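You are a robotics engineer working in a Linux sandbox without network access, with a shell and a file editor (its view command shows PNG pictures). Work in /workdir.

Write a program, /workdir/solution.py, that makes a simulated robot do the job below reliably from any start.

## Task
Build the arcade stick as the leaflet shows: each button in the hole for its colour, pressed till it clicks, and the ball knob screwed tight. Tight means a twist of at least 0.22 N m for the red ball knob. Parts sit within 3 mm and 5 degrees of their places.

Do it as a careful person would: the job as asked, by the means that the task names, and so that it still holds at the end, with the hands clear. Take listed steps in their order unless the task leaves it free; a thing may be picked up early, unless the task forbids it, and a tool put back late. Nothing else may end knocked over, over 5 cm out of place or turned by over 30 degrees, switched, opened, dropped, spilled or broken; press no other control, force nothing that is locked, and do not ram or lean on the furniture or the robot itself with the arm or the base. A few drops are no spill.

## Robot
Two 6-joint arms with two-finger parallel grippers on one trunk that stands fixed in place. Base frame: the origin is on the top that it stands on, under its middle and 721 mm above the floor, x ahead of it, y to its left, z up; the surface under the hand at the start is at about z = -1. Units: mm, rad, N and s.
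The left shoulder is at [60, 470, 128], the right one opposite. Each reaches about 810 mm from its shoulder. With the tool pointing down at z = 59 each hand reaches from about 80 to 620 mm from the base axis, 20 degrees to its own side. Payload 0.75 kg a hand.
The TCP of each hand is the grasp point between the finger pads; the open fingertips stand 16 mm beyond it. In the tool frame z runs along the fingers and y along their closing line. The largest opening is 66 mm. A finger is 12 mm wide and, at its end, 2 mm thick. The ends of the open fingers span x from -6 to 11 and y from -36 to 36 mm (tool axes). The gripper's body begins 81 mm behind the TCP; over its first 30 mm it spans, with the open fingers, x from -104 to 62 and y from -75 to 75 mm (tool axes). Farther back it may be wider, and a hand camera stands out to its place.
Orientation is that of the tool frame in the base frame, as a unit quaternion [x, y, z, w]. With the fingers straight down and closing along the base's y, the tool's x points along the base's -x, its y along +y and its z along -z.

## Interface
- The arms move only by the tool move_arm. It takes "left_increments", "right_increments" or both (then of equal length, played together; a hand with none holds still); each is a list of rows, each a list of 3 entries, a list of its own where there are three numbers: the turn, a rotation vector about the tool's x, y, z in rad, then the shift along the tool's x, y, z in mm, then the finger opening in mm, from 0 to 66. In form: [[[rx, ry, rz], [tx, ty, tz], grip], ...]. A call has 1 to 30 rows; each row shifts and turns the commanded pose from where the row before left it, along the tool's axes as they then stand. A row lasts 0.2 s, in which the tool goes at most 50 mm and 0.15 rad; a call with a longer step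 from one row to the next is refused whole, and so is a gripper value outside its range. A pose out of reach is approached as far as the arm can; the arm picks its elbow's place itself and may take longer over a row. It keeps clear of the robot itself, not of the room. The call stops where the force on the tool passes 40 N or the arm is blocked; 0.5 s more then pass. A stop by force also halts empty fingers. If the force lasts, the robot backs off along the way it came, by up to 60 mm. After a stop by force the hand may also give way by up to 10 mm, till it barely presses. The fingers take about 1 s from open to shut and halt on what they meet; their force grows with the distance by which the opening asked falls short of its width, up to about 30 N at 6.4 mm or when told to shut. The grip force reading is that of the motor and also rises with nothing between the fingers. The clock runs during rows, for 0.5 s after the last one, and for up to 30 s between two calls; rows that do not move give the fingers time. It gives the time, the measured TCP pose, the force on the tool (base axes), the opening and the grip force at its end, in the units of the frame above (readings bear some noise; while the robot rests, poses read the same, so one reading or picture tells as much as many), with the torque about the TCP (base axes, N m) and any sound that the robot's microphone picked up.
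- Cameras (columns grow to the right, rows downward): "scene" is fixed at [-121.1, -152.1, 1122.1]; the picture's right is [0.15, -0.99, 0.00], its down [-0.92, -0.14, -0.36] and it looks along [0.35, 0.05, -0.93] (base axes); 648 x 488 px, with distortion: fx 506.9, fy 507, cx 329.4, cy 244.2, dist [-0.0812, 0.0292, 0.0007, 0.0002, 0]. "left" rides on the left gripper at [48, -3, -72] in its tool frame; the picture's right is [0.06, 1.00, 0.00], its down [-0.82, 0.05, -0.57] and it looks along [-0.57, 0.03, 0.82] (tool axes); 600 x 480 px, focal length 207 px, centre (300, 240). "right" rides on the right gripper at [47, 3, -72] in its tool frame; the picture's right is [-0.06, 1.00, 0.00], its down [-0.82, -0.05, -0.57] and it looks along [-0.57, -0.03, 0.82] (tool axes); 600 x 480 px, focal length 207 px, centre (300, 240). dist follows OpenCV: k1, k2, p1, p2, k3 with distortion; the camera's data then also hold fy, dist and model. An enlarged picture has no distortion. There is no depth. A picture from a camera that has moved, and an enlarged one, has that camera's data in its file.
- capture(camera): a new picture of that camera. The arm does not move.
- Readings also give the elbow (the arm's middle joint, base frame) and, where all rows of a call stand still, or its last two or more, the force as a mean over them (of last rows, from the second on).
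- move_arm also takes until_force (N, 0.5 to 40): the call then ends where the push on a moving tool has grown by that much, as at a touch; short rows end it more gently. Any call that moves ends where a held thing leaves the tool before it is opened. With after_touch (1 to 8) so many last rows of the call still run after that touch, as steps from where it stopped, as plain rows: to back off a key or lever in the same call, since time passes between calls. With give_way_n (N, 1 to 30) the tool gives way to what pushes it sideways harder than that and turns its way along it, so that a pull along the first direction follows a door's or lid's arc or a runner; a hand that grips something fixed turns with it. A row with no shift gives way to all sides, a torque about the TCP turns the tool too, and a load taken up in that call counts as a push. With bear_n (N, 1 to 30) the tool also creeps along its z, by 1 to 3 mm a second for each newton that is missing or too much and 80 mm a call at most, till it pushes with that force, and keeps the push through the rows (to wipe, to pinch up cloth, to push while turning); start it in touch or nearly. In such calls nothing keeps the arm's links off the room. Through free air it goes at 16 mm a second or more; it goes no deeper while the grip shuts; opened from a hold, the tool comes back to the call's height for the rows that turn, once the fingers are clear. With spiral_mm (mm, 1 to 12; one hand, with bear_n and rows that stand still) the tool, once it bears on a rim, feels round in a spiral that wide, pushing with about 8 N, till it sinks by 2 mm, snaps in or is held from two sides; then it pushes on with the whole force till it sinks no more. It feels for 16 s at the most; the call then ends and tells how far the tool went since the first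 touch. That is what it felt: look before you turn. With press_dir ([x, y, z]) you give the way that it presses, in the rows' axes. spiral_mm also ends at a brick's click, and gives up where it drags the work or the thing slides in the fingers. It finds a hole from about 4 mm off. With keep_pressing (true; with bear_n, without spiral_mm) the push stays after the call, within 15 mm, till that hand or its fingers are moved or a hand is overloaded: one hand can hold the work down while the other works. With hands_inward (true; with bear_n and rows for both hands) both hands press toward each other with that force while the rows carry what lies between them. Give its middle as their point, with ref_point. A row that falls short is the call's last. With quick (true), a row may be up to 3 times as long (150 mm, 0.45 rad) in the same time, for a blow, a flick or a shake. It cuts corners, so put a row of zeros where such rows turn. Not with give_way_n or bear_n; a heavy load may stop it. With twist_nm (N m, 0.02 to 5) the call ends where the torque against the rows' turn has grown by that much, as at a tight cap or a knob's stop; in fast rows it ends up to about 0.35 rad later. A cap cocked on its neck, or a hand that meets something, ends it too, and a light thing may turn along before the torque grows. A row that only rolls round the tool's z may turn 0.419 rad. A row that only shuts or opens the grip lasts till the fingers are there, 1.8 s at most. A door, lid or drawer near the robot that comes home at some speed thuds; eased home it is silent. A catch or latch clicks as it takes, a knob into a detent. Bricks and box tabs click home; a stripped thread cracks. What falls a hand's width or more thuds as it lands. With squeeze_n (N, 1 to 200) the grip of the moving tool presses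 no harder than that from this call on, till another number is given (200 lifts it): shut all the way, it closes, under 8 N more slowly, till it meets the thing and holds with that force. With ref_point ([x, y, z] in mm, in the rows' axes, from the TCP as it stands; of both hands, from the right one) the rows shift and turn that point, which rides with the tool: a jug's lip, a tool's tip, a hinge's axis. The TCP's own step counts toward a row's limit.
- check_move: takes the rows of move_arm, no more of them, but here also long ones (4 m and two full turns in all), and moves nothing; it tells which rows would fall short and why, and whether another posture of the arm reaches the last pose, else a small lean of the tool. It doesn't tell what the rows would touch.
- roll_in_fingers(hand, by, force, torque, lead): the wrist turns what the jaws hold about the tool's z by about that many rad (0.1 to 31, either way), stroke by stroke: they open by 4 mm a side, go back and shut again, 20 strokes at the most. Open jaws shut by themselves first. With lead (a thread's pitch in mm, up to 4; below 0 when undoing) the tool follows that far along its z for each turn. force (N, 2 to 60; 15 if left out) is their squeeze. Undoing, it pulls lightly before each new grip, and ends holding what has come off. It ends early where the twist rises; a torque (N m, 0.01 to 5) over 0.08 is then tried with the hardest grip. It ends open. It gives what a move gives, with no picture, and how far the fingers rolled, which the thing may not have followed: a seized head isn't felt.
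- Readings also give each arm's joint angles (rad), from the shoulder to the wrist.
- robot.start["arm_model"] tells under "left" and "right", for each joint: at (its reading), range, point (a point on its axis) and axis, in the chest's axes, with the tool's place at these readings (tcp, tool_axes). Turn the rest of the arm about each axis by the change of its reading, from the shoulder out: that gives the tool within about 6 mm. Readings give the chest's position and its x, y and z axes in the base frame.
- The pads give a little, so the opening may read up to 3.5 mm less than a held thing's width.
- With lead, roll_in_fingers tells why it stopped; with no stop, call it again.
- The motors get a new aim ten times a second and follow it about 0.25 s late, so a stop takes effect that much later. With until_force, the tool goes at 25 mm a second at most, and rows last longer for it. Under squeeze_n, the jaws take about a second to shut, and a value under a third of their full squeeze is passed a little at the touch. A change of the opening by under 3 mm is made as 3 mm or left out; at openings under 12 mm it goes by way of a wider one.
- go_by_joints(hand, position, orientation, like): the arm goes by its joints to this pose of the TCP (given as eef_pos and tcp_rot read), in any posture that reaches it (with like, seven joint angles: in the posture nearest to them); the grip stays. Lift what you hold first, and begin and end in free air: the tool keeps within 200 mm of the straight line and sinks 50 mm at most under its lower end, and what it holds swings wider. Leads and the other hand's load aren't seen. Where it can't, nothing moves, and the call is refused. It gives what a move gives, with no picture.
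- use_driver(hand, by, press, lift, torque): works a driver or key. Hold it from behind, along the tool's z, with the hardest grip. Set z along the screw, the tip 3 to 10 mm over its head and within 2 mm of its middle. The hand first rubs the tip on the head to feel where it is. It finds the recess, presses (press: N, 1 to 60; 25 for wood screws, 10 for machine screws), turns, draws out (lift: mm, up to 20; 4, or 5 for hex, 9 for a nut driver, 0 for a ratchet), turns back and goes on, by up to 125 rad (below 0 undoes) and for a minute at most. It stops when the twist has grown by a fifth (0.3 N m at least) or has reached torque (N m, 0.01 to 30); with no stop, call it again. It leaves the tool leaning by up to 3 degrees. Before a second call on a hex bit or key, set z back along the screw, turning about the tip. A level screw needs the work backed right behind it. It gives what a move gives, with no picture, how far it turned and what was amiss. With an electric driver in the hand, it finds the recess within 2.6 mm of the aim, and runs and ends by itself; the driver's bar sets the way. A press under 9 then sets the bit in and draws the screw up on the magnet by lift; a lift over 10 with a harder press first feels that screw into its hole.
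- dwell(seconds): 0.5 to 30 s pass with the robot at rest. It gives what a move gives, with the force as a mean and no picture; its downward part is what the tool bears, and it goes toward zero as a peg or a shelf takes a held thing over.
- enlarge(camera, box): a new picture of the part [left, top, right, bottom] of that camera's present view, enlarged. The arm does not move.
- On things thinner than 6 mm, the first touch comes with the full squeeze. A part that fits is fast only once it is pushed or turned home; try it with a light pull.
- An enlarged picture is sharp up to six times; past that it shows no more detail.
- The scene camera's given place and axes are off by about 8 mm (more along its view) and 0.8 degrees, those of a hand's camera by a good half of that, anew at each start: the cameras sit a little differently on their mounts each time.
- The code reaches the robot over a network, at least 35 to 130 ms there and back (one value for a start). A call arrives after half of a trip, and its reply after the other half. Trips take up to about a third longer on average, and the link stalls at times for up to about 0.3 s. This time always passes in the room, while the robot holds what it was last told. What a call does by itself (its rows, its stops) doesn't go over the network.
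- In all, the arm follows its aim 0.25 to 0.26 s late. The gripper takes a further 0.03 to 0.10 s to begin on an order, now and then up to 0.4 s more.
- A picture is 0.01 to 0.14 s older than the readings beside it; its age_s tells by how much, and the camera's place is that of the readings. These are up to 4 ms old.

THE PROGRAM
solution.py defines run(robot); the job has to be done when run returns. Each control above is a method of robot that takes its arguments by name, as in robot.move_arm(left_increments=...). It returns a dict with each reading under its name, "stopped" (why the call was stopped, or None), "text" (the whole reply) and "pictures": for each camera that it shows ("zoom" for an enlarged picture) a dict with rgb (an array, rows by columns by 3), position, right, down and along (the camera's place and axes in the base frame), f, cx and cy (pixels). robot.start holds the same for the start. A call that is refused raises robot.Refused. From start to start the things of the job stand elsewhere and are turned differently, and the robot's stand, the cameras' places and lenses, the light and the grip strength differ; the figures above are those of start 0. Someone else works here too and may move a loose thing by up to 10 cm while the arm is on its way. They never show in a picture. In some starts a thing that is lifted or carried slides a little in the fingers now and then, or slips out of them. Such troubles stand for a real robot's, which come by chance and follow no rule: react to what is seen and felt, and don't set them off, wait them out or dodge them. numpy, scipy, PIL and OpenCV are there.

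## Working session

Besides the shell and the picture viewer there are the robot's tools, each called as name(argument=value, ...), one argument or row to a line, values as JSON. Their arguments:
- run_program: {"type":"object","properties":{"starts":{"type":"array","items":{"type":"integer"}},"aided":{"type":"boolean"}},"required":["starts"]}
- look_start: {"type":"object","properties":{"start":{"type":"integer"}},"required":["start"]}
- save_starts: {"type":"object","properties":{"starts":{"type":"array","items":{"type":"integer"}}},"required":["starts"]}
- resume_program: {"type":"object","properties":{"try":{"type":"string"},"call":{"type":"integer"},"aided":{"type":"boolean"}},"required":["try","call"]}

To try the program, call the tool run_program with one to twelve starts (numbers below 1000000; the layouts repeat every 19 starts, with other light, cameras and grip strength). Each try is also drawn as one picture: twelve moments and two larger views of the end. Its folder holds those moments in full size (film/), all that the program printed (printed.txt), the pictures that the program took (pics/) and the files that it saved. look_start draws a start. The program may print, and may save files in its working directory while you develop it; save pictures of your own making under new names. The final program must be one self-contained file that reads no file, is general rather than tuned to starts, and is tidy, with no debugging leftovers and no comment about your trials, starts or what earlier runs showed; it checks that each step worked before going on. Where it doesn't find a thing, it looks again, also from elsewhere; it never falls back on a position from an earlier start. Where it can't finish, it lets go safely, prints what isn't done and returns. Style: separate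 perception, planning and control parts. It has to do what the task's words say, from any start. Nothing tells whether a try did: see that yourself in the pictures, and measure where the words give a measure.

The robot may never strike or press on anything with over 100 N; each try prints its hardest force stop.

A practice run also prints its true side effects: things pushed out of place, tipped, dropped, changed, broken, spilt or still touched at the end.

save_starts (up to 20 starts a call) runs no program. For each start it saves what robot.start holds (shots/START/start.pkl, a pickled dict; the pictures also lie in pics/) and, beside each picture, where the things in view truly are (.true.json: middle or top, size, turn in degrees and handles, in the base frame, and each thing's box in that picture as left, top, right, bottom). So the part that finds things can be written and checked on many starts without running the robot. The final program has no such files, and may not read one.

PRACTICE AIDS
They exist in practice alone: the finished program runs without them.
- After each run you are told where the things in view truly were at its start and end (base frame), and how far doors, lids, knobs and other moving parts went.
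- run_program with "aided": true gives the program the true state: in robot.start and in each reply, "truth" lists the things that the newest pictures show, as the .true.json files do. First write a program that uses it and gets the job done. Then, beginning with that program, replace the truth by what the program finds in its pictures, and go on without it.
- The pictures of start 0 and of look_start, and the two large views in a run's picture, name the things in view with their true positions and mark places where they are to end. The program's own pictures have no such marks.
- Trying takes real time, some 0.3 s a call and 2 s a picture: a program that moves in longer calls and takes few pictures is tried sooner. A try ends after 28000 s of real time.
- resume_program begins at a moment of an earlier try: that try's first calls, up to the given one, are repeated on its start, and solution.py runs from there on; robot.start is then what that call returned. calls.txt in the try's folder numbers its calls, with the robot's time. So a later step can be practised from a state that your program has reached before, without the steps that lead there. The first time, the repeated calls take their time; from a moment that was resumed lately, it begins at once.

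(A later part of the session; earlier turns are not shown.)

```bash
cd /workdir/dev && ls . .. && wc -l src/*.py && cat build.sh rs lg && cat src/50_job.py
```

```text
.:
base0.py
build.sh
dbg.py
e.py
e1.py
e2.py
e3.py
ed.py
h.py
kin0.py
lg
lib.py
mont.py
off.py
old
p1.py
p2.py
p3.py
p4.py
plot.py
q1.py
q10.py
q2.py
q3.py
q4.py
q5.py
q6.py
q7.py
q8.py
q9.py
r.py
rs
sh.py
sl.py
src
startviews.pkl
sv.py
t.png
tile.py
tr.py
v0.py
v1.py
x.py
x1.py
x1b.py
x2.py
x3.py

..:
dev
pics
runs
shots
solution.py
start0
  130 src/00_head.py
  282 src/10_model.py
  486 src/20_percept.py
  215 src/30_plan.py
  226 src/40_control.py
  474 src/50_job.py
 1813 total
#!/bin/bash
# build.sh [experiment.py]  -> ../solution.py with logging ; build.sh final -> clean
cd /workdir/dev
cat src/*.py > lib.py
if [ "$1" = final ]; then cp lib.py ../solution.py; else cat lib.py $1 dbg.py > ../solution.py; fi
python3 -c "import ast;ast.parse(open('../solution.py').read())" && wc -l ../solution.py
#!/bin/bash
echo "RESUME=('$1',$2)" > /workdir/dev/r.py; [ -n "$3" ] && cat /workdir/dev/$3 >> /workdir/dev/r.py; /workdir/dev/build.sh r.py
#!/bin/bash
# lg RUN from to [grep]
d=$(ls -d /workdir/runs/$1* | tail -1)
sed -e "s/{'stops so far[^}]*}//; s/'stops so far': '[^']*',\? \?//; s/\.0\([],]\)/\1/g; s/, /,/g" $d/out.txt | awk -v a=${2:-0} -v b=${3:-99999} '{s=$0; sub(/^\[ */,"",s); n=s+0; if ((n>=a && n<=b) || $0 !~ /^\[/) {sub(/^\[ *[0-9]+ +[0-9.]+\] */,"",$0); print n, $0}}' | grep -E "${4:-.}" | cut -c1-${W:-220}


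# ======================================================================================
# The job
# ======================================================================================

GENTLE_SQUEEZE = 14  # N; the pads slip on the ball well before it is tight
FULL_SQUEEZE = 200
TIGHT = 0.36         # N m beyond the free-running twist, with room over the 0.22 asked for
NUDGES = [(0, 0), (0, 0), (0.9, 0), (-0.9, 0), (0, 0.9), (0, -0.9)]


@dataclass
class Load:
    """A part in a hand: its pose in the tool frame, and where it was taken from."""

    kind: Kind
    hold: np.ndarray
    source: np.ndarray

    @property
    def foot(self):
        return self.hold[:3, 3]


class Job:
    """Looks, takes and fits, one step of the leaflet after the other."""

    def __init__(self, robot):
        self.arms = {side: Arm(robot, side) for side in ("left", "right")}
        self.active = self.arms["right"]
        self.scene = None
        self.steps = leaflet(1.0)
        self.done = []

    def nearest_arms(self, point):
        return sorted(self.arms.values(), key=lambda arm: norm(arm.chain.shoulder[:2] - point[:2]))

    # ---------------------------------------------------------------- getting ready

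    def prepare(self):
        for arm in self.arms.values():
            arm.rebase()
        found = {arm: self.calibrate(arm) for arm in (self.arms["right"], self.arms["left"])}
        first, second = found.values()
        scale = (first.scale + second.scale) / 2
        for arm, result in found.items():
            if apart(first.case, second.case) > 15:
                self.scene = Scene(result.case, scale)
                self.find_case(arm)
                result.case = self.scene.case
        self.scene = Scene(self.join_frames(found), scale)
        self.steps = leaflet(scale)

    def park(self, arm):
        goal = pointing_down((250, arm.outward * 380, 210), -arm.outward * 0.6)
        if norm((arm.pose - goal)[:3, 3]) > 30:
            arm.move(within_reach(arm, at_height(arm.pose, max(arm.pose[2, 3], 170))), goal)

    def make_way_for(self, arm):
        for other in self.arms.values():
            if other is not arm:
                self.park(other)
        self.active = arm

    def calibrate(self, arm):
        """Finds the camera's mount from the fingers, then the joints' errors from the case."""
        self.make_way_for(arm)
        for x, y in ((280, 0), (370, 0), (200, 0), (280, 100), (280, -100)):
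            goal = looking_at(arm, np.array([x, y, CASE_HEIGHT]), 280, 0)
            if goal is None:
                continue
            arm.move(goal)
            views = []
            for opening in (8, 36, 64):
                arm.open_to(opening)
                views.append(arm.look([120, 130, 480, 418], fingers=True))
            fingers = fit_fingers(views, arm.mount)
            if fingers.support < 0.6:
                continue
            arm.mount = inverse(fingers.pose)
            sightings = self.sight_case(arm)
            if len(sightings) < 6:
                continue
            result = calibrate(arm.chain, fingers, sightings)
            if np.median(result.misfit) < 3:
                arm.offsets, arm.mount = result.offsets, result.mount
                return result
        raise Setback("the case was not found")

    def sight_case(self, arm):
        """Looks at the case from where the hand is and from seven other postures."""
        sightings, case, stay = [], None, 0
        for posture in (None, (290, 0, 0.45), (210, -0.9, 0.25), (200, 0, 0), (330, 0.2, 0.7),
                        (190, 0, 0.45), (200, 1.05, 0.25), (190, 1.7, -0.1)):
            if posture:
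                distance, turn, lean = posture
                middle = np.r_[case[:2, 3], CASE_HEIGHT]
                goal = looking_at(arm, middle, distance,
                                  radial_heading(arm, middle) + arm.outward * turn, lean)
                if goal is None:
                    continue
                arm.move(within_reach(arm, at_height(goal, max(goal[2, 3], 150))), pause=2)
            view = arm.look()
            fit = find_case_freely(view)
            if fit is None and case is None:
                break
            if fit:
                stay += case is not None and apart(case, fit.pose) > 28
                if case is None:
                    arm.balance = arm.balance * plate_balance(view, fit.pose)
                case = fit.pose
                sightings.append((view.joints, inverse(view.pose) @ case, stay))
        return sightings

    @staticmethod
    def join_frames(found):
        """Turns each arm's frame about its waist so that both have the case at one place."""
        swings = [np.cross(arm.chain.axes[0], result.case[:3, 3] - arm.chain.shoulder)[:2]
                  for arm, result in found.items()]
        first, second = (result.case for result in found.values())
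        turns = np.linalg.lstsq(np.c_[swings[0], -swings[1]], (second - first)[:2, 3], rcond=0.1)[0]
        for arm, turn in zip(found, turns):
            arm.offsets[0] += turn
        waist = frame(arm.chain.shoulder)
        case = waist @ frame(turn=arm.chain.axes[0] * turn) @ inverse(waist) @ second
        return at_height(case, (first + second)[2, 3] / 2)

    # ---------------------------------------------------------------- looking

    @staticmethod
    def carried(arm):
        return arm.load and Item(arm.load.kind, arm.pose @ arm.load.hold)

    def travel(self, arm, goal, grip=None):
        self.make_way_for(arm)
        arm.move(*route(arm, self.scene, goal, self.carried(arm)), pause=2, grip=grip)

    def look_past_load(self, arm, box=None):
        view = arm.look(box)
        if arm.load:
            view.hide(self.carried(arm).hull())
        return view

    def survey(self, place, distance=310, fallen=False):
        """Looks down on a place and notes anew what loose parts are there."""
        target = np.array([*place[:2], self.scene.board])
        arm = self.nearest_arms(target)[0]
        goal = looking_at(arm, target, distance, -arm.outward * 1.5, ahead=0.08)
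        if goal is None:
            return
        self.travel(arm, goal, None if arm.load else WIDEST)
        kinds = list(dict.fromkeys(step.kind for step in self.steps if step not in self.scene.fitted))
        seen = find_parts(self.look_past_load(arm, [100, 0, 500, 320]), self.scene, kinds, fallen)
        elsewhere = [item for item in self.scene.loose if norm((item.middle - target)[:2]) > 70]
        self.scene.loose = distinct(elsewhere + seen)

    def find(self, kind):
        """A loose part of this kind; if none is known, looks on its board and then all round."""
        board = [(290, 230), (290, 360)]
        bench = [(290, 70), (370, 280), (180, 260), (290, 450), (420, 20), (290, -120), (290, -320)]
        for places in [[], board] + [[place] for place in bench]:
            for x, y in places:
                self.survey((x, self.arms[kind.side].outward * y), fallen=places is not board)
            items = [item for item in self.scene.loose if item.kind is kind]
            if items:
                return max(items, key=lambda item: item.merit - abs(item.pose[1, 3]) / 500)
        raise Setback("it was not found")

    def recheck(self, arm, item):
        """Looks at a loose part from close by and notes where it is."""
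        seen = refit_loose(arm.look_closely(item.hull(), 20), self.scene, item)
        if seen.merit < 0.6:
            self.scene.loose.remove(item)
            raise Setback("it is not where it was seen")
        item.pose, item.merit = seen.pose, seen.merit

    def check_load(self, arm):
        """Looks at the part in the hand and notes how it sits."""
        if not self.holds(arm):
            raise Setback("it is not in the fingers")
        view = arm.look_closely(self.carried(arm).hull(), 12)
        seen = refit_held(view, arm.load.kind, arm.pose, arm.load.hold)
        if seen.merit > 0.5:
            arm.load.hold = inverse(arm.pose) @ seen.pose

    @staticmethod
    def holds(arm):
        return arm.opening > 2 * arm.load.kind.shape.radius - 10

    def check_case(self, arm, step):
        """Looks at the case near a step's place; tells whether it is about where it was."""
        fit = refit_case(self.look_past_load(arm), self.scene, self.scene.case)
        if fit:
            place = frame((*step.place, 0))
            self.scene.case = frame((fit.pose @ place)[:3, 3],
                                    bearing(fit.pose[:, 0]) * UP) @ inverse(place)
        return fit is not None

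    def find_case(self, arm):
        """Looks for the case after it has been moved; a camera behind the bar would see too little."""
        middle = self.scene.case[:3, 3]
        if arm.load and arm.load.kind.role == "rest":
            arm = next(other for other in self.arms.values() if other is not arm)
        for shift in ((0, 0), (90, 0), (-70, 0), (0, 100), (0, -100)):
            goal = looking_at(arm, middle + (*shift, 0), 320, -arm.outward * 0.2, ahead=0.04)
            if goal is None:
                continue
            self.travel(arm, goal)
            fit = find_case_again(self.look_past_load(arm), self.scene)
            if fit:
                self.scene.case = frame(fit.pose[:3, 3], bearing(fit.pose[:, 0]) * UP)
                return
        raise Setback("the case was not found")

    def check_fitted(self, arm, step):
        """Looks at a part that has been put on; gives how far it stands over its seat."""
        seat = Item(step.kind, self.scene.place_of(step, step.seat))
        seen = refit_fitted(arm.look_closely(seat.hull(), 16), self.scene, step)
        if seen.merit < 0.35 or apart(seen.pose, seat.pose) > 3:
            return None
        return (seen.hull() - seat.hull())[:, 2].max()

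    # ---------------------------------------------------------------- taking

    def take(self, item, grip):
        arm, kind, hold = grip.arm, item.kind, hold_for(item.kind, grip.lean)

        def tool():
            return tool_for(item.pose[:3, 3], aligned(kind, item.pose, grip.heading), hold)

        arm.rebase()
        self.travel(arm, raised(tool(), HOVER), 2 * kind.shape.radius + 14)
        self.recheck(arm, item)
        arm.approach(tool(), carry(hold, kind.waist * UP), 0.7 if kind.role == "ball" else 1.5)
        arm.open_to(0, squeeze_n=GENTLE_SQUEEZE if kind.role == "ball" else FULL_SQUEEZE)
        self.scene.loose.remove(item)
        if not -8 < arm.opening - 2 * kind.shape.radius < 2:
            raise Setback("the fingers did not close on it")
        arm.load = Load(kind, inverse(arm.pose) @ tool() @ hold, item.pose)
        arm.load.hold[1, 3] = 0
        arm.move(raised(tool(), HOVER), step=12, pause=1)
        self.check_load(arm)

    @staticmethod
    def let_go(arm, rise=HOVER):
        load, arm.load = arm.load, None
        arm.relax()
        arm.open_to(2 * load.kind.shape.radius + 7)
        arm.move(raised(arm.pose, 14), within_reach(arm, raised(arm.pose, rise)), step=14, pause=1)

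    def put_down(self, arm, spot):
        load = arm.load
        heading = place_heading(arm, self.scene, load.kind, spot, load.hold, OFFER)
        if heading is None:
            raise Setback("there is no room to put it down")
        self.travel(arm, raised(tool_for(spot[:3, 3], heading, load.hold), OFFER))
        self.check_load(arm)
        arm.approach(raised(tool_for(spot[:3, 3], heading, load.hold), 4), load.foot, 2)
        arm.lower(raised(tool_for(spot[:3, 3], heading, load.hold), -1), load.foot)
        self.scene.loose.append(Item(load.kind, frame((*carry(arm.pose, load.foot)[:2], spot[2, 3]),
                                                      heading * UP)))
        self.let_go(arm)

    def fetch(self, step):
        """Gets the step's part into a hand that reaches its place, by way of the plate if need be."""
        for _ in range(4):
            arm = self.active
            if arm.load:
                if fitting_heading(arm, self.scene, step, arm.load.hold) is not None:
                    return arm
                self.put_down(arm, free_spot(self.arms.values(), self.scene, self.carried(arm)))
            item = self.find(step.kind)
            arms = self.nearest_arms(item.middle)
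            may_relay = step.kind.role == "button" and not self.scene.over_plate(item.middle)
            grip = (plan_direct(arms, self.scene, item, step, LEANS[:2] if may_relay else LEANS)
                    or plan_relay(arms, self.scene, item, free_spot(arms, self.scene, item)))
            if grip is None:
                break
            self.take(item, grip)
        raise Setback("it is out of reach")

    # ---------------------------------------------------------------- putting on

    def tool_at(self, step, height, heading, hold):
        """The tool's pose with the held part's foot at a height over the step's place."""
        place = self.scene.place_of(step, height)
        return tool_for(place[:3, 3], aligned(step.kind, place, heading), hold)

    def offer(self, arm, step):
        """Brings the held part over its place and looks at both; gives the hand's heading."""
        for _ in range(3):
            heading = fitting_heading(arm, self.scene, step, arm.load.hold)
            if heading is None:
                raise Setback("its place is out of reach")
            self.travel(arm, self.tool_at(step, step.entry + OFFER, heading, arm.load.hold))
            self.check_load(arm)
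            if self.check_case(arm, step):
                return heading
            self.find_case(arm)
        raise Setback("the case was not found")

    def enter(self, arm, step, entry):
        """Starts the held part into its hole or onto its pin; tells whether it went."""
        role, foot = step.kind.role, arm.load.foot
        arm.approach(raised(entry, 2.5), foot, 1.3 if role in ("washer", "sleeve") else 0.8)
        if role != "ball":
            return arm.lower(raised(entry, -5), foot, 8)
        arm.step_down(4.5 - arm.miss(entry, foot)[2], entry, foot, gain=0.5)
        self.check_load(arm)
        return (self.carried(arm).pose - self.scene.place_of(step, step.entry))[2, 3] < -1.7

    def put_on(self, step):
        role = step.kind.role
        for nudge in NUDGES:
            arm = self.fetch(step)
            heading = self.offer(arm, step)
            entry = self.tool_at(step, step.entry, heading, arm.load.hold)
            if self.enter(arm, step, frame((*nudge, 0)) @ entry):
                break
            if role == "ball":
                # A push rolls the ball in the fingers; on its flat it stands up straight again.
                self.put_down(arm, free_spot([arm], self.scene, self.carried(arm)))
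        else:
            raise Setback("it does not go in")
        seat, foot = self.tool_at(step, step.seat, heading, arm.load.hold), arm.load.foot
        arm.sounds = ""
        if role in ("button", "rest"):
            arm.step_down(max(-arm.miss(seat, foot)[2], 1), seat, foot, gain=0)
            arm.press(22 if role == "button" else 12, foot)
        elif role != "ball":
            arm.lower(raised(seat, 3 - min(step.kind.tips, 0)), foot, 8)
        self.scene.fitted.append(step)
        self.let_go(arm)

    # ---------------------------------------------------------------- making fast

    def visit(self, step, opening):
        """Brings an empty hand over a part that has been put on; gives its grip and the part's rise."""
        for _ in range(2):
            grip = plan_visit(self.nearest_arms(self.scene.place_of(step, 0)[:3, 3]), self.scene, step)
            if grip is None:
                raise Setback("its place is out of reach")
            hold = hold_for(step.kind, grip.lean)
            self.travel(grip.arm, self.tool_at(step, max(step.seat + HOVER, step.entry + 8),
                                               grip.heading, hold), opening)
            rise = self.check_fitted(grip.arm, step) if self.check_case(grip.arm, step) else None
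            if rise is not None:
                return grip, rise
            self.find_case(grip.arm)
        self.scene.fitted.remove(step)
        raise Setback("it is not in its place")

    def press_home(self, step):
        """Presses on the top of a part with the fingertips; gives how far it then stands proud."""
        kind = step.kind
        grip, rise = self.visit(step, WIDEST)
        arm = grip.arm
        touch = self.tool_at(step, step.seat + rise + kind.shape.height - kind.tips, grip.heading,
                             hold_for(kind, grip.lean))
        arm.open_to(6 if kind.role in ("button", "rest") else kind.shape.radius + 3.5)
        arm.approach(raised(touch, 4), FINGERTIP, 2)
        arm.lower(raised(touch, -rise - 1), FINGERTIP)
        arm.press(33 if kind.role in ("button", "rest") else 12)
        arm.relax()
        arm.move(raised(touch, 22), step=11)
        arm.open_to(2 * kind.shape.radius + 14)
        return self.check_fitted(arm, step)

    def seat(self, step):
        """Makes sure that a pushed part is home: a button by its click, the others by a look."""
        if step.kind.role == "button":
            if not self.active.snapped:
                rise = self.press_home(step)
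                if not self.active.snapped and (rise is None or rise > 0.6):
                    raise Setback("it has not clicked")
        elif self.visit(step, WIDEST)[1] > 1.5:
            rise = self.press_home(step)
            if rise is None or rise > 2.5:
                raise Setback("it is not down on its seat")

    def screw(self, step):
        """Runs the ball down its thread with a gentle grip, then tightens it with a hard one."""
        kind, centre = step.kind, np.zeros(3)
        opening = 2 * kind.shape.radius + 14
        grip, rise = self.visit(step, opening)
        arm, running = grip.arm, []
        for _ in range(14):
            arm.spin(arm.joints[5] - 2.45)
            middle = self.scene.place_of(step, step.seat + rise + kind.waist)[:3, 3]
            arm.approach(pointing_down(middle, bearing(-arm.pose[:, 0])), centre, 1.5)
            arm.open_to(0, squeeze_n=GENTLE_SQUEEZE)
            if rise > 3.3:
                arm.press(7, centre)
            running.append(arm.spin(4.0))
            tight = rise < 2.5 and self.tighten(arm, np.clip(np.median(running), 0, 0.12))
            arm.relax()
            arm.open_to(opening)
            arm.move(pointing_down(middle + 13 * UP, bearing(-arm.pose[:, 0])), pause=1)
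            rise = self.check_fitted(arm, step)
            if rise is None:
                raise Setback("it is not on the shaft")
            if tight:
                return
        raise Setback("it does not get tight")

    @staticmethod
    def tighten(arm, free):
        """Turns on in small steps while the twist rises; tells whether the ball got tight."""
        arm.open_to(0, squeeze_n=FULL_SQUEEZE)
        most = 0.0
        for count in range(13):
            most = max(most, arm.spin(0.07) - free)
            if most > TIGHT or (count >= 2 and most < 0.12):
                break
        return most > TIGHT

    # ---------------------------------------------------------------- the whole

    def regroup(self):
        """After a setback: frees the hand and looks at what is under it."""
        arm = self.active
        place = arm.pose[:3, 3]
        arm.rebase()
        arm.open_to(arm.grip)
        if arm.load and not self.holds(arm):
            arm.load = None
        if not arm.load:
            arm.open_to(arm.opening + 7)
            self.survey(place, 250, fallen=True)

    def fit(self, step):
        """Does one step, in several attempts if need be."""
        for attempt in range(8):
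            try:
                if attempt:
                    self.regroup()
                if step not in self.scene.fitted:
                    self.put_on(step)
                return self.screw(step) if step.kind.role == "ball" else self.seat(step)
            except Setback as setback:
                print(f"{step.kind.name}: {setback}")
        raise Setback(f"gave up on the {step.kind.name}")

    def work(self):
        for step in self.steps[len(self.done):]:
            self.fit(step)
            self.done.append(step)

    def withdraw(self):
        """Puts back what is still held and takes both hands clear."""
        for arm in sorted(self.arms.values(), key=lambda arm: arm is not self.active):
            try:
                if arm.load:
                    self.put_down(arm, arm.load.source)
            except Setback as setback:
                print(f"putting back: {setback}")
            try:
                arm.open_to(arm.opening + 7)
                self.park(arm)
            except Setback as setback:
                print(f"withdrawing: {setback}")


def run(robot):
    job = Job(robot)
    try:
        job.prepare()
        job.work()
    except Setback as setback:
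        print(f"Stopped: {setback}.")
    job.withdraw()
    left = [step.kind.name for step in job.steps[len(job.done):]]
    print("Not done: " + ", ".join(left) if left else "The arcade stick is built.")
```

```bash
cd /workdir/dev && cat src/00_head.py src/10_model.py dbg.py
```

```text
"""Builds the arcade stick: twelve buttons, wrist rest, dust washer, sleeve and ball knob.

The file has five parts: geometry, the kit and the hand as models, perception, planning
and control; the job at its end ties them together. Units are mm, rad, N and s.
"""
import itertools
from dataclasses import dataclass, field

import cv2
import numpy as np
from scipy.optimize import least_squares
from scipy.spatial.transform import Rotation

inverse = np.linalg.inv
norm = np.linalg.norm
UP = np.array([0.0, 0.0, 1.0])


# ======================================================================================
# Geometry
# ======================================================================================

def rotation(vector):
    return cv2.Rodrigues(np.array(vector, float))[0]


def frame(shift=(0, 0, 0), turn=(0, 0, 0)):
    """A 4 x 4 pose from a shift and a rotation vector or matrix."""
    pose = np.eye(4)
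    pose[:3, :3] = turn if np.ndim(turn) == 2 else rotation(turn)
    pose[:3, 3] = shift
    return pose


def six(pose):
    """Shift and rotation vector of a pose."""
    return np.r_[pose[:3, 3], Rotation.from_matrix(pose[:3, :3]).as_rotvec()]


def carry(pose, points):
    return np.asarray(points, float) @ pose[:3, :3].T + pose[:3, 3]


def raised(pose, height):
    return frame(height * UP) @ pose


def at_height(pose, height):
    return raised(pose, height - pose[2, 3])


def unit(vectors):
    return vectors / (norm(vectors, axis=-1, keepdims=True) + 1e-12)


def wrapped(angle):
    return (angle + np.pi) % (2 * np.pi) - np.pi


def bearing(vector):
    return np.arctan2(vector[1], vector[0])


def spokes(count):
    """Level unit vectors all round."""
    angles = np.linspace(0, 2 * np.pi, count, endpoint=False)
    return np.c_[np.cos(angles), np.sin(angles), 0 * angles]


def tilt(pose):
    return np.arccos(np.clip(pose[2, 2], -1, 1))


def apart(first, second):
    """Level distance between two poses."""
    return norm(first[:2, 3] - second[:2, 3])


def between(first, second, share):
    turn = six(inverse(first) @ second)[3:]
    return frame(first[:3, 3] + share * (second[:3, 3] - first[:3, 3]),
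                 first[:3, :3] @ rotation(share * turn))


def pointing_down(position, heading, lean=0.0):
    """A tool pose; the camera looks along the heading, and a lean swings the fingers that way."""
    turn = rotation(heading * UP) @ rotation([0, -lean, 0]) @ np.diag([-1.0, 1.0, -1.0])
    return frame(position, turn)


class Chain:
    """Kinematics of one arm."""

    JOINTS = [0, 1, 3, 4, 5, 6]

    def __init__(self, model, chest):
        self.home = np.array(model["at"])[self.JOINTS]
        self.limits = np.array(model["range"])[self.JOINTS]
        self.points = np.array(model["point"])[self.JOINTS] + chest
        self.axes = unit(np.array(model["axis"])[self.JOINTS])
        self.tool = frame(np.array(model["tcp"]) + chest,
                          Rotation.from_matrix(np.array(model["tool_axes"]).T).as_matrix())
        self.shoulder = self.points[1]

    def solve(self, joints):
        """The tool's pose and the Jacobian at these joint angles."""
        link, axes, points = np.eye(4), np.empty((6, 3)), np.empty((6, 3))
        for i, (axis, point) in enumerate(zip(self.axes, self.points)):
            axes[i], points[i] = link[:3, :3] @ axis, carry(link, point)
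            turn = rotation(axis * (joints[i] - self.home[i]))
            link = link @ frame(point - turn @ point, turn)
        tool = link @ self.tool
        return tool, np.vstack([np.cross(axes, tool[:3, 3] - points).T, axes.T])

    def pose_at(self, joints):
        return self.solve(joints)[0]

    def joints_for(self, goal, guess):
        """Joint angles for a tool pose, elbow up and inside the limits, or None."""
        low, high = self.limits[:, 0] + 0.08, self.limits[:, 1] - 0.08
        low[2], low[4] = 0.25, 0.2
        joints = np.array(guess, float)
        for _ in range(25):
            tool, jacobian = self.solve(joints)
            error = np.r_[goal[:3, 3] - tool[:3, 3], six(goal @ inverse(tool))[3:]]
            if norm(error[:3]) < 0.005 and norm(error[3:]) < 2e-5:
                return joints
            step = np.linalg.solve(jacobian, error)
            joints = np.clip(joints + step / max(1.0, abs(step).max() / 0.5), low, high)
        return None


# ======================================================================================
# Models of the kit and of the hand
# ======================================================================================
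# The kit is drawn here at its nominal size; its true size is measured at each start.

DARK = np.array([-1.0, -1.0, -1.0]) / 3
SMALL_HOLES = [(u, 74) for u in (-12, 28, 68, 108)]
LARGE_HOLES = [(u, v - row) for row in (0, 44)
               for u, v in ((-18, 14), (24, 26), (66, 26), (108, 20))]
HOLES = [(place, 11.75) for place in SMALL_HOLES] + [(place, 14.75) for place in LARGE_HOLES]
PLATE_HALF = (145.0, 100.0)
PLATE_THICKNESS = 4.8
CASE_HEIGHT = 48.0
BOARD_THICKNESS = 8.0
SHAFT = (-92, 0)
SHAFT_HEIGHT = 45.0
PINS = [(-5, -76), (95, -76)]
PIN_HEIGHT = 11.0
ARROWS = [carry(frame((*SHAFT, 0), k * np.pi / 4 * UP), [(29, -5.5, 0), (38.8, 0, 0), (29, 5.5, 0)])
          for k in range(8)]

# One finger in the tool frame, y counted outward from its pad, as its camera sees it.
FINGER_OUTLINE = np.array([(16.4, 19.6, -24), (8.7, 1.9, 16), (8.7, 0, 16), (-1.1, 0, 16),
                           (-16.1, 4, -24), (-35, 8, -70), (-60, 200, -70), (21, 200, -38),
                           (21, 40, -38)])
FINGERTIP = np.array([3.8, 0.0, 16.0])
WIDEST = 66.0


@dataclass
class Edges:
    """Points on outlines, their tangents, the way out, and the colour that falls going out."""

    points: np.ndarray
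    tangents: np.ndarray
    outward: np.ndarray
    tint: np.ndarray

    @classmethod
    def of(cls, *columns):
        return cls(*(np.array(column, float).reshape(-1, 3)
                     for column in np.broadcast_arrays(*columns)))

    @classmethod
    def joined(cls, pieces):
        return cls(*(np.vstack(column) for column in zip(*(vars(p).values() for p in pieces))))

    @classmethod
    def line(cls, start, end, outward, tint, count, trim=0.04):
        shares = np.linspace(trim, 1 - trim, count)[:, None]
        return cls.of(start + shares * (end - start), end - start, outward, tint)

    @classmethod
    def bore(cls, centre, radius, eye, depth=None):
        """The dark opening of a hole. Its far side has an edge only under a wall of known depth."""
        outward = spokes(32)
        points = centre + radius * outward
        far = ((eye - points) * outward).sum(1) < 0
        points[far, 2] -= depth or 0
        edges = cls.of(points, np.cross(UP, outward), outward, DARK)
        return edges.only(~far) if depth is None else edges

    def only(self, chosen):
        return Edges(*(column[chosen] for column in vars(self).values()))


def finger_outlines(opening):
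    return [(FINGER_OUTLINE + (0, opening / 2, 0)) * (1, side, 1) for side in (-1, 1)]


class FingerShape:
    """Both fingers, in the tool frame."""

    @staticmethod
    def edges(eye, view):
        pieces = []
        for side, corners in zip((-1, 1), finger_outlines(view.opening)):
            pieces += [Edges.line(corners[0], corners[1], (1, 0, 0), DARK, 30, 0.07),
                       Edges.line(corners[2], corners[3], (0, -side, 1), DARK, 12, 0.15),
                       Edges.line(corners[3], corners[4], (0, -side, 0), DARK, 30)]
        return Edges.joined(pieces)


class CaseShape:
    """The top plate with the buttons in it; its frame lies in the middle of the upper face."""

    def __init__(self, scale, buttons=()):
        self.scale, self.buttons = scale, buttons

    def edges(self, eye, view):
        depth = PLATE_THICKNESS * self.scale
        pieces = [Edges.bore(np.r_[place, 0] * self.scale, radius * self.scale, eye, depth)
                  for place, radius in HOLES[len(self.buttons):]]
        for step in self.buttons:
            foot = np.r_[step.place, step.seat]
            if step.kind.colour != "white" and unit(eye - foot)[2] > 0.6:
                edges = step.kind.shape.edges(eye - foot, view)
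                edges.points += foot
                pieces.append(edges.only(np.flatnonzero(edges.points[:, 2] > -0.1)[::2]))
        for corners in np.array(ARROWS) * self.scale:
            for start, end in zip(corners, np.roll(corners, -1, 0)):
                pieces.append(Edges.line(start, end, np.cross(end - start, UP), -DARK, 4, 0.27))
        corners = np.array([(1, -1, 0), (1, 1, 0), (-1, 1, 0), (-1, -1, 0)]) * (*PLATE_HALF, 0)
        for start, end in zip(corners * self.scale, np.roll(corners, -1, 0) * self.scale):
            outward = np.cross(end - start, UP)
            drop = depth * UP * ((eye - start) @ outward > 0)
            pieces.append(Edges.line(start - drop, end - drop, outward, -DARK, 40))
        return Edges.joined(pieces)


class RoundShape:
    """A turned part, given by (radius, height) from its foot up."""

    def __init__(self, profile, tint, bore=0.0):
        self.profile = np.array(profile, float)
        self.tint, self.bore = np.array(tint, float), bore
        self.radius, self.height = self.profile.max(0)

    def scaled(self, scale):
        return RoundShape(self.profile * scale, self.tint, self.bore * scale)

    def hull(self):
        return np.vstack([r * spokes(24) + z * UP for r, z in self.profile])

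    def edges(self, eye, view):
        rings = np.vstack([(0, 0), self.profile, (0, self.height)])
        normals = unit(np.diff(rings, axis=0)[:, ::-1] * (1, -1))
        pieces = [self._rim(rings[i + 1], normals[i], normals[i + 1], eye)
                  for i in range(len(self.profile))]
        pieces += [self._flank(rings[i], rings[i + 1], normals[i], eye, side)
                   for i in range(1, len(self.profile)) for side in (-1, 1)]
        edges = Edges.joined(piece for piece in pieces if piece)
        edges = edges.only(self._against_background(edges.points, eye))
        if self.bore and unit(eye)[2] > 0.5:
            # The hand shades the top face, so the bore stands in for the upper rim.
            edges = Edges.joined([edges.only(edges.points[:, 2] < self.height - 1),
                                  Edges.bore(self.height * UP, self.bore, eye)])
        return edges

    def _rim(self, ring, below, above, eye):
        radial = spokes(64)
        points, below, above = (r * radial + z * UP for r, z in (ring, below, above))
        turning = ((eye - points) * below).sum(1) * ((eye - points) * above).sum(1) < 0
        return Edges.of(points, np.cross(UP, radial), below + above, self.tint).only(turning)

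    def _flank(self, lower, upper, normal, eye, side):
        reach = normal[0] * norm(eye[:2])
        offset = normal[0] * lower[0] - normal[1] * (eye[2] - lower[1])
        if abs(offset) >= abs(reach):
            return None
        angle = bearing(eye) + side * np.arccos(offset / reach)
        radial = np.array([np.cos(angle), np.sin(angle), 0])
        start, end, outward = (r * radial + z * UP for r, z in (lower, upper, normal))
        count = round(norm(np.cross(end - start, unit(eye - start))) / 1.2)
        return Edges.line(start, end, outward, self.tint, count, 0.5 / max(count, 1))

    def _against_background(self, points, eye):
        rays = points[:, None] + np.arange(-40, 40, 0.8)[:, None] * unit(eye - points)[:, None]
        solid = np.interp(rays[..., 2], self.profile[:, 1], self.profile[:, 0])
        inside = ((norm(rays[..., :2], axis=-1) < solid - 0.1)
                  & (abs(rays[..., 2] - self.height / 2) < self.height / 2 - 0.1))
        return ~inside.any(1)


class BarShape:
    """The wrist rest: a bar along x with two holes."""

    def __init__(self, size, tint, spacing, bore):
        self.size, self.tint = np.array(size, float), np.array(tint, float)
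        self.spacing, self.bore = spacing, bore
        self.radius, self.height = self.size[1] / 2, self.size[2]

    def scaled(self, scale):
        return BarShape(self.size * scale, self.tint, self.spacing * scale, self.bore * scale)

    def hull(self):
        return np.array(list(itertools.product((-0.5, 0.5), (-0.5, 0.5), (0, 1)))) * self.size

    def edges(self, eye, view):
        middle = self.height / 2 * UP
        faces = np.vstack([np.eye(3), -np.eye(3)])
        facing = ((eye - middle - faces * self.size / 2) * faces).sum(1) > 0
        pieces = [self._hole(np.array([side * self.spacing / 2, 0, self.height]), eye,
                             held=view.opening < self.size[1] + 1) for side in (-1, 1)]
        for front, back in itertools.product(faces[facing], faces[~facing]):
            half = np.cross(front, back) * self.size / 2
            centre = middle + (front + back) * self.size / 2
            pieces.append(Edges.line(centre - half, centre + half, front + back, self.tint,
                                     int(norm(half) / 1.5)))
        return Edges.joined(pieces)

    def _hole(self, centre, eye, held):
        """A hole's dark mouth or, seen from straight above, the gap that one looks through."""
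        offset = ((eye - centre) * self.height / (eye - centre)[2])[:2]
        if norm(offset) > 1.5 * self.bore:
            return Edges.bore(centre, self.bore, eye, 0)
        gap = Edges.bore(centre, self.bore, eye, self.height)
        gap = gap.only(abs(gap.outward[:, :2] @ offset) > offset @ offset / (2 * self.bore))
        return Edges.of(gap.points, gap.tangents, -gap.outward, DARK) if held else gap


# Colours are in linear light, in units of the plate's grey. The tint is a mix of the channels
# that is higher on the part than round it; the rule tells the part's pixels.
COLOURS = {
    "red": ((0.5, -1.5, 0), lambda r, g, b: (r > 5 * g) & (r > 4 * b) & (r > 0.15)),
    "green": ((-1, 1, -0.5), lambda r, g, b: (g > 2 * r) & (g > 2 * b) & (g > 0.08)),
    "blue": ((-1, -0.3, 1), lambda r, g, b: (b > 3 * r) & (b > 2 * g) & (b > 0.1)),
    "yellow": ((0.3, 0.5, -1.8), lambda r, g, b: (g > 8 * b) & (g > 0.4 * r) & (r > 0.9 * g)
               & (r > 0.4)),
    "white": ((-0.3, 0, 1), lambda r, g, b: (r < 1.8 * b) & (b < 1.5 * r) & (b > 0.55)),
    "black": (DARK, lambda r, g, b: np.maximum(np.maximum(r, g), b) < 0.2),
    "brown": ((1, -3, 0.8), lambda r, g, b: (0.19 * r + 0.44 * b > 0.56 * g) & (r > 1.35 * g)
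              & (r < 5 * g) & (r > 0.12)),
}


@dataclass(eq=False)
class Kind:
    """A sort of part. Heights count from its foot."""

    name: str
    role: str
    colour: str
    shape: object
    side: str           # the arm on whose board it comes
    waist: float        # where the pads take it
    tips: float         # where the fingertips then are
    stand: float = 0.0  # how high it is held over its board


@dataclass(eq=False)
class Step:
    """A step of the leaflet. Heights are those of the part's foot over the plate."""

    kind: Kind
    place: np.ndarray
    entry: float
    seat: float


def button_profile(radius):
    return [(radius - 2.4, 0), (radius - 0.5, 3.1), (radius - 0.5, 20), (radius + 1.8, 20),
            (radius + 1.8, 27.6), (radius + 0.6, 28.7), (radius - 2.6, 28.7), (radius - 2.6, 31.2),
            (radius - 6.5, 32.6), (2, 33.2)]


def ball_profile(radius, middle):
    angles = np.linspace(np.arccos(middle / radius), np.pi - 0.1, 18)
    return np.c_[radius * np.sin(angles), middle - radius * np.cos(angles)]


def leaflet(scale):
    """The leaflet's steps in their order, for a kit of this size."""
    kinds = {}

    def step(name, role, colour, shape, side, heights, place, entry, seat):
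        kind = Kind(name, role, colour, shape.scaled(scale), side, *np.multiply(heights, scale))
        return Step(kinds.setdefault(name, kind), np.multiply(place, scale), entry * scale,
                    seat * scale)

    def turned(profile, colour, bore=0.0):
        return RoundShape(profile, COLOURS[colour][0], bore)

    small = ("white", "black", "black", "white")
    large = ("red", "yellow", "blue", "green", "blue", "green", "red", "yellow")
    rows = (("small", 12, "left", small, SMALL_HOLES), ("large", 15, "right", large, LARGE_HOLES))
    steps = [step(f"{size} {colour} button", "button", colour,
                  turned(button_profile(radius), colour), side, (25.5, 23), place, 0, -20)
             for size, radius, side, colours, places in rows
             for colour, place in zip(colours, places)]
    return steps + [
        step("wrist rest", "rest", "brown", BarShape((140, 30, 16), COLOURS["brown"][0], 100, 4.5),
             "left", (11, 5.5), np.mean(PINS, 0), PIN_HEIGHT, 0),
        step("dust washer", "washer", "black", turned([(19, 0), (19, 4)], "black"),
             "left", (2, -2, 7), SHAFT, SHAFT_HEIGHT, 0),
        step("shaft sleeve", "sleeve", "white",
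             turned([(6.9, 0), (7.5, 0.6), (7.5, 29.8), (6.9, 30.4)], "white", 4.9),
             "left", (24, 17), SHAFT, SHAFT_HEIGHT, 4),
        step("ball knob", "ball", "red", turned(ball_profile(17.5, 15), "red"),
             "left", (15, 8.5), SHAFT, SHAFT_HEIGHT, 34.4)]


# ---------------------------------------------------------------- development only
import pickle as _pickle, time as _time, traceback as _tb
np.set_printoptions(precision=2, suppress=True, linewidth=220)
_OUT = [None]; _LOG = [None]
def D(*a):
    print(f'[{len(_LOG[0].calls)-1:4d} {_LOG[0].t:6.1f}]' if _LOG[0] else '', *a, file=_OUT[0], flush=True)
class _Log:
    def __init__(s, robot): s._r = robot; s.start = robot.start; s.Refused = robot.Refused; s.calls = [('start', {}, s.slim(robot.start))]; s.t = 0; s.views = {}; s.notes = []
    def slim(s, r):
        r = dict(r); r['pictures'] = {k: {a: b for a, b in v.items() if a != 'rgb'} for k, v in r.get('pictures', {}).items()}; return r
    def __getattr__(s, n):
        def f(**kw):
            r = getattr(s._r, n)(**kw); s.calls.append((n, kw, s.slim(r))); s.t = r.get('time_s', s.t); return r
        return f
    def save(s): _pickle.dump((s.calls, s.views, s.notes), open('log.pkl', 'wb'))
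_look = Arm.look
def _look2(self, *a, **k):
    v = _look(self, *a, **k); v.id = len(_LOG[0].calls) - 1
    _LOG[0].views[v.id] = dict(side=self.side, pose=v.pose, joints=v.joints, opening=v.opening, balance=self.balance, tool=self.pose); return v
Arm.look = _look2

import functools as _ft, io as _io, os as _os
def _hook(owner, name, after=None, before=None):
    g = globals(); f = g[name] if owner is None else getattr(owner, name)
    @_ft.wraps(f)
    def w(*a, **k):
        if before: before(*a, **k)
        r = f(*a, **k)
        if after:
            try: after(r, *a, **k)
            except Exception: D('HOOK', name, _tb.format_exc()[-300:])
        return r
    g.__setitem__(name, w) if owner is None else setattr(owner, name, w)
def _r(x, n=1): return np.round(np.asarray(x, float), n).tolist()
def _note(*a): _LOG[0].notes.append(a)
_JOB = [None]; _STEP = [None]
def _rel(a):
    j, st = _JOB[0], _STEP[0]
    if j is None or st is None: return ''
    P = carry(a.pose, a.load.hold[:3, 3] if a.load else FINGERTIP) - j.scene.place_of(st, 0)[:3, 3]
    return ('foot ' if a.load else 'tip ') + str(_r(P)) if norm(P[:2]) < 40 else ''
def _snd(a): return {k: v for k, v in a.reply.items() if not k.startswith(('left', 'right', 'chest', 'text', 'pict', 'time', 'truth', 'arm_model', 'stops so')) and v} or ''
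class _P(_pickle.Pickler):
    def persistent_id(s, o):
        if o is _LOG[0]: return 'robot'
        if isinstance(o, type) and globals().get(o.__name__) is o and o.__module__ == __name__: return o.__name__
class _U(_pickle.Unpickler):
    def persistent_load(s, p): return _LOG[0] if p == 'robot' else globals()[p]
_BASE = [0]
def _ckpt(job, step):
    _JOB[0], _STEP[0] = job, step; n = _BASE[0] + len(_LOG[0].calls) - 1
    with open(f'ck{n}.pkl', 'wb') as f: _P(f).dump(job)
    D('=== STEP', job.steps.index(step), step.kind.name, 'ck', n); _LOG[0].save()
_hook(Job, 'fit', before=_ckpt)
_hook(Setback, '__init__', before=lambda s, *a: D('SETBACK', *a))
_hook(None, 'fit_fingers', lambda r, v, m: D('fingers', r.shown, r.matched, _r(six(m @ r.pose) * [1, 1, 1, 1e3, 1e3, 1e3])))
_hook(None, 'find_case_freely', lambda r, v: r or D('NO CASE', v.id))
_hook(None, 'calibrate', lambda k, c, f, S: (D('cal', _r(k.offsets * 1e3), _r(six(k.case), 2), round(k.scale, 4), _r(k.misfit), [int(s[2]) for s in S]), _note('cal', vars(k), S, vars(f))))
_hook(Job, 'prepare', lambda r, j: D('scene', _r(six(j.scene.case), 2), j.scene.scale, [_r(a.offsets[0] * 1e3) for a in j.arms.values()]))
_hook(None, 'find_parts', lambda r, v, sc, *a, **k: (D('parts', v.id, [(i.kind.name.replace(' button', ''), *_r(i.pose[:3, 3], 0), _r(i.merit, 2), *(['FALLEN'] * int(tilt(i.pose) > .3))) for i in r]), _note('parts', v.id, [(i.kind.name, i.pose, i.merit) for i in r], sc.scale, sc.case, len(sc.fitted))))
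_hook(None, 'refit_loose', lambda r, v, sc, i: (D('loose', v.id, _r(r.merit, 2), 'd', _r((r.pose - i.pose)[:3, 3]), 'over board', _r(r.pose[2, 3] - sc.board)), _note('loose', v.id, [(i.kind.name, r.pose, r.merit)], sc.scale, sc.case, i.pose)))
def _held(r, v, k, tool, hold):
    h = inverse(tool) @ r.pose; D('held', v.id, _r(r.merit, 2), 'waist', _r(carry(h, k.waist * UP)), 'tilt', _r(np.degrees(h[:2, 2])), 'open', v.opening); _note('held', v.id, [(k.name, r.pose, r.merit)], _JOB[0].scene.scale, tool, hold)
_hook(None, 'refit_held', _held)
_hook(None, 'refit_case', lambda r, v, sc, g, *a: (D('case', v.id, r and (int(r.shown), r.matched, _r(six(inverse(g) @ r.pose) * [1, 1, 1, 1e3, 1e3, 1e3]))), _note('case', v.id, r.pose if r else g, sc.scale, len(sc.fitted), g)))
_hook(Job, 'take', before=lambda j, i, g: D('take', g.arm.side, _r(i.pose[:3, 3]), 'heading', _r(np.degrees(g.heading)), 'lean', _r(g.lean, 2)))
_hook(Arm, 'move', lambda r, a, *g, **k: _JOB[0] and D('  move', a.side[0], _r(a.pose[:3, 3], 0), 'err', _r((a.pose - g[-1])[:3, 3]), 'F', _r(a.force, 0), _rel(a), _snd(a)))
_hook(Arm, 'step_down', lambda r, a, t, g, p, *b, **k: _JOB[0] and D('  down', _r(t), 'err', _r(-a.miss(g, p)), 'F', _r(a.force, 0), _rel(a), _snd(a)))
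_hook(Arm, 'press', lambda r, a, f, *b, **k: D('  press', f, a.snapped, 'F', _r(a.force), _rel(a), _snd(a)))
_hook(Arm, 'relax', lambda r, a: D('  relax F', _r(a.force), _rel(a), _snd(a)))
_hook(Arm, 'open_to', lambda r, a, o, **k: _JOB[0] and D('  open', _r(o), a.opening, a.reply[a.side + '_grasp_force'], _rel(a), _snd(a)))
_hook(Arm, 'spin', lambda r, a, x: D('  spin', _r(x, 2), 'twist', r, 'F', _r(a.force, 0), a.opening, _rel(a), _snd(a)))
def _fitted(r, v, sc, st):
    D('fitted', v.id, _r(r.merit, 2), _r(six(inverse(sc.place_of(st, st.seat)) @ r.pose) * [1, 1, 1, 1e3, 1e3, 1e3])); _note('fitted', v.id, [(st.kind.name, r.pose, r.merit)], sc.scale, sc.case)
_hook(None, 'refit_fitted', _fitted)
_hook(Arm, '_call', lambda r, a, c, **k: r.get('stopped') and D('STOPPED', r['stopped'][:200]))
_run = run
def run(robot):
    _OUT[0] = open('out.txt', 'w'); r = _LOG[0] = _Log(robot); t = _time.time()
    try:
        if robot.start['time_s'] > 0 and 'RESUME' in globals():
            _BASE[0] = RESUME[1]; job = _JOB[0] = _U(open(f'/workdir/runs/{RESUME[0]}/ck{RESUME[1]}.pkl', 'rb')).load()
            job.steps = leaflet(job.scene.scale); K = {s.kind.name: s.kind for s in job.steps}; job.done = job.steps[:len(job.done)]; job.scene.fitted = job.steps[:len(job.scene.fitted)]
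            for i in job.scene.loose: i.kind = K[i.kind.name]
            globals().get('resumed', Job.work)(job); job.withdraw()
        else: _run(r)
    except SystemExit: pass
    except Exception: D(_tb.format_exc()); print(_tb.format_exc()[-700:])
    finally: r.save(); print('calls', len(r.calls), 'sim', r.t, 'real', round(_time.time() - t), 'cpu', round(_time.process_time()))
```

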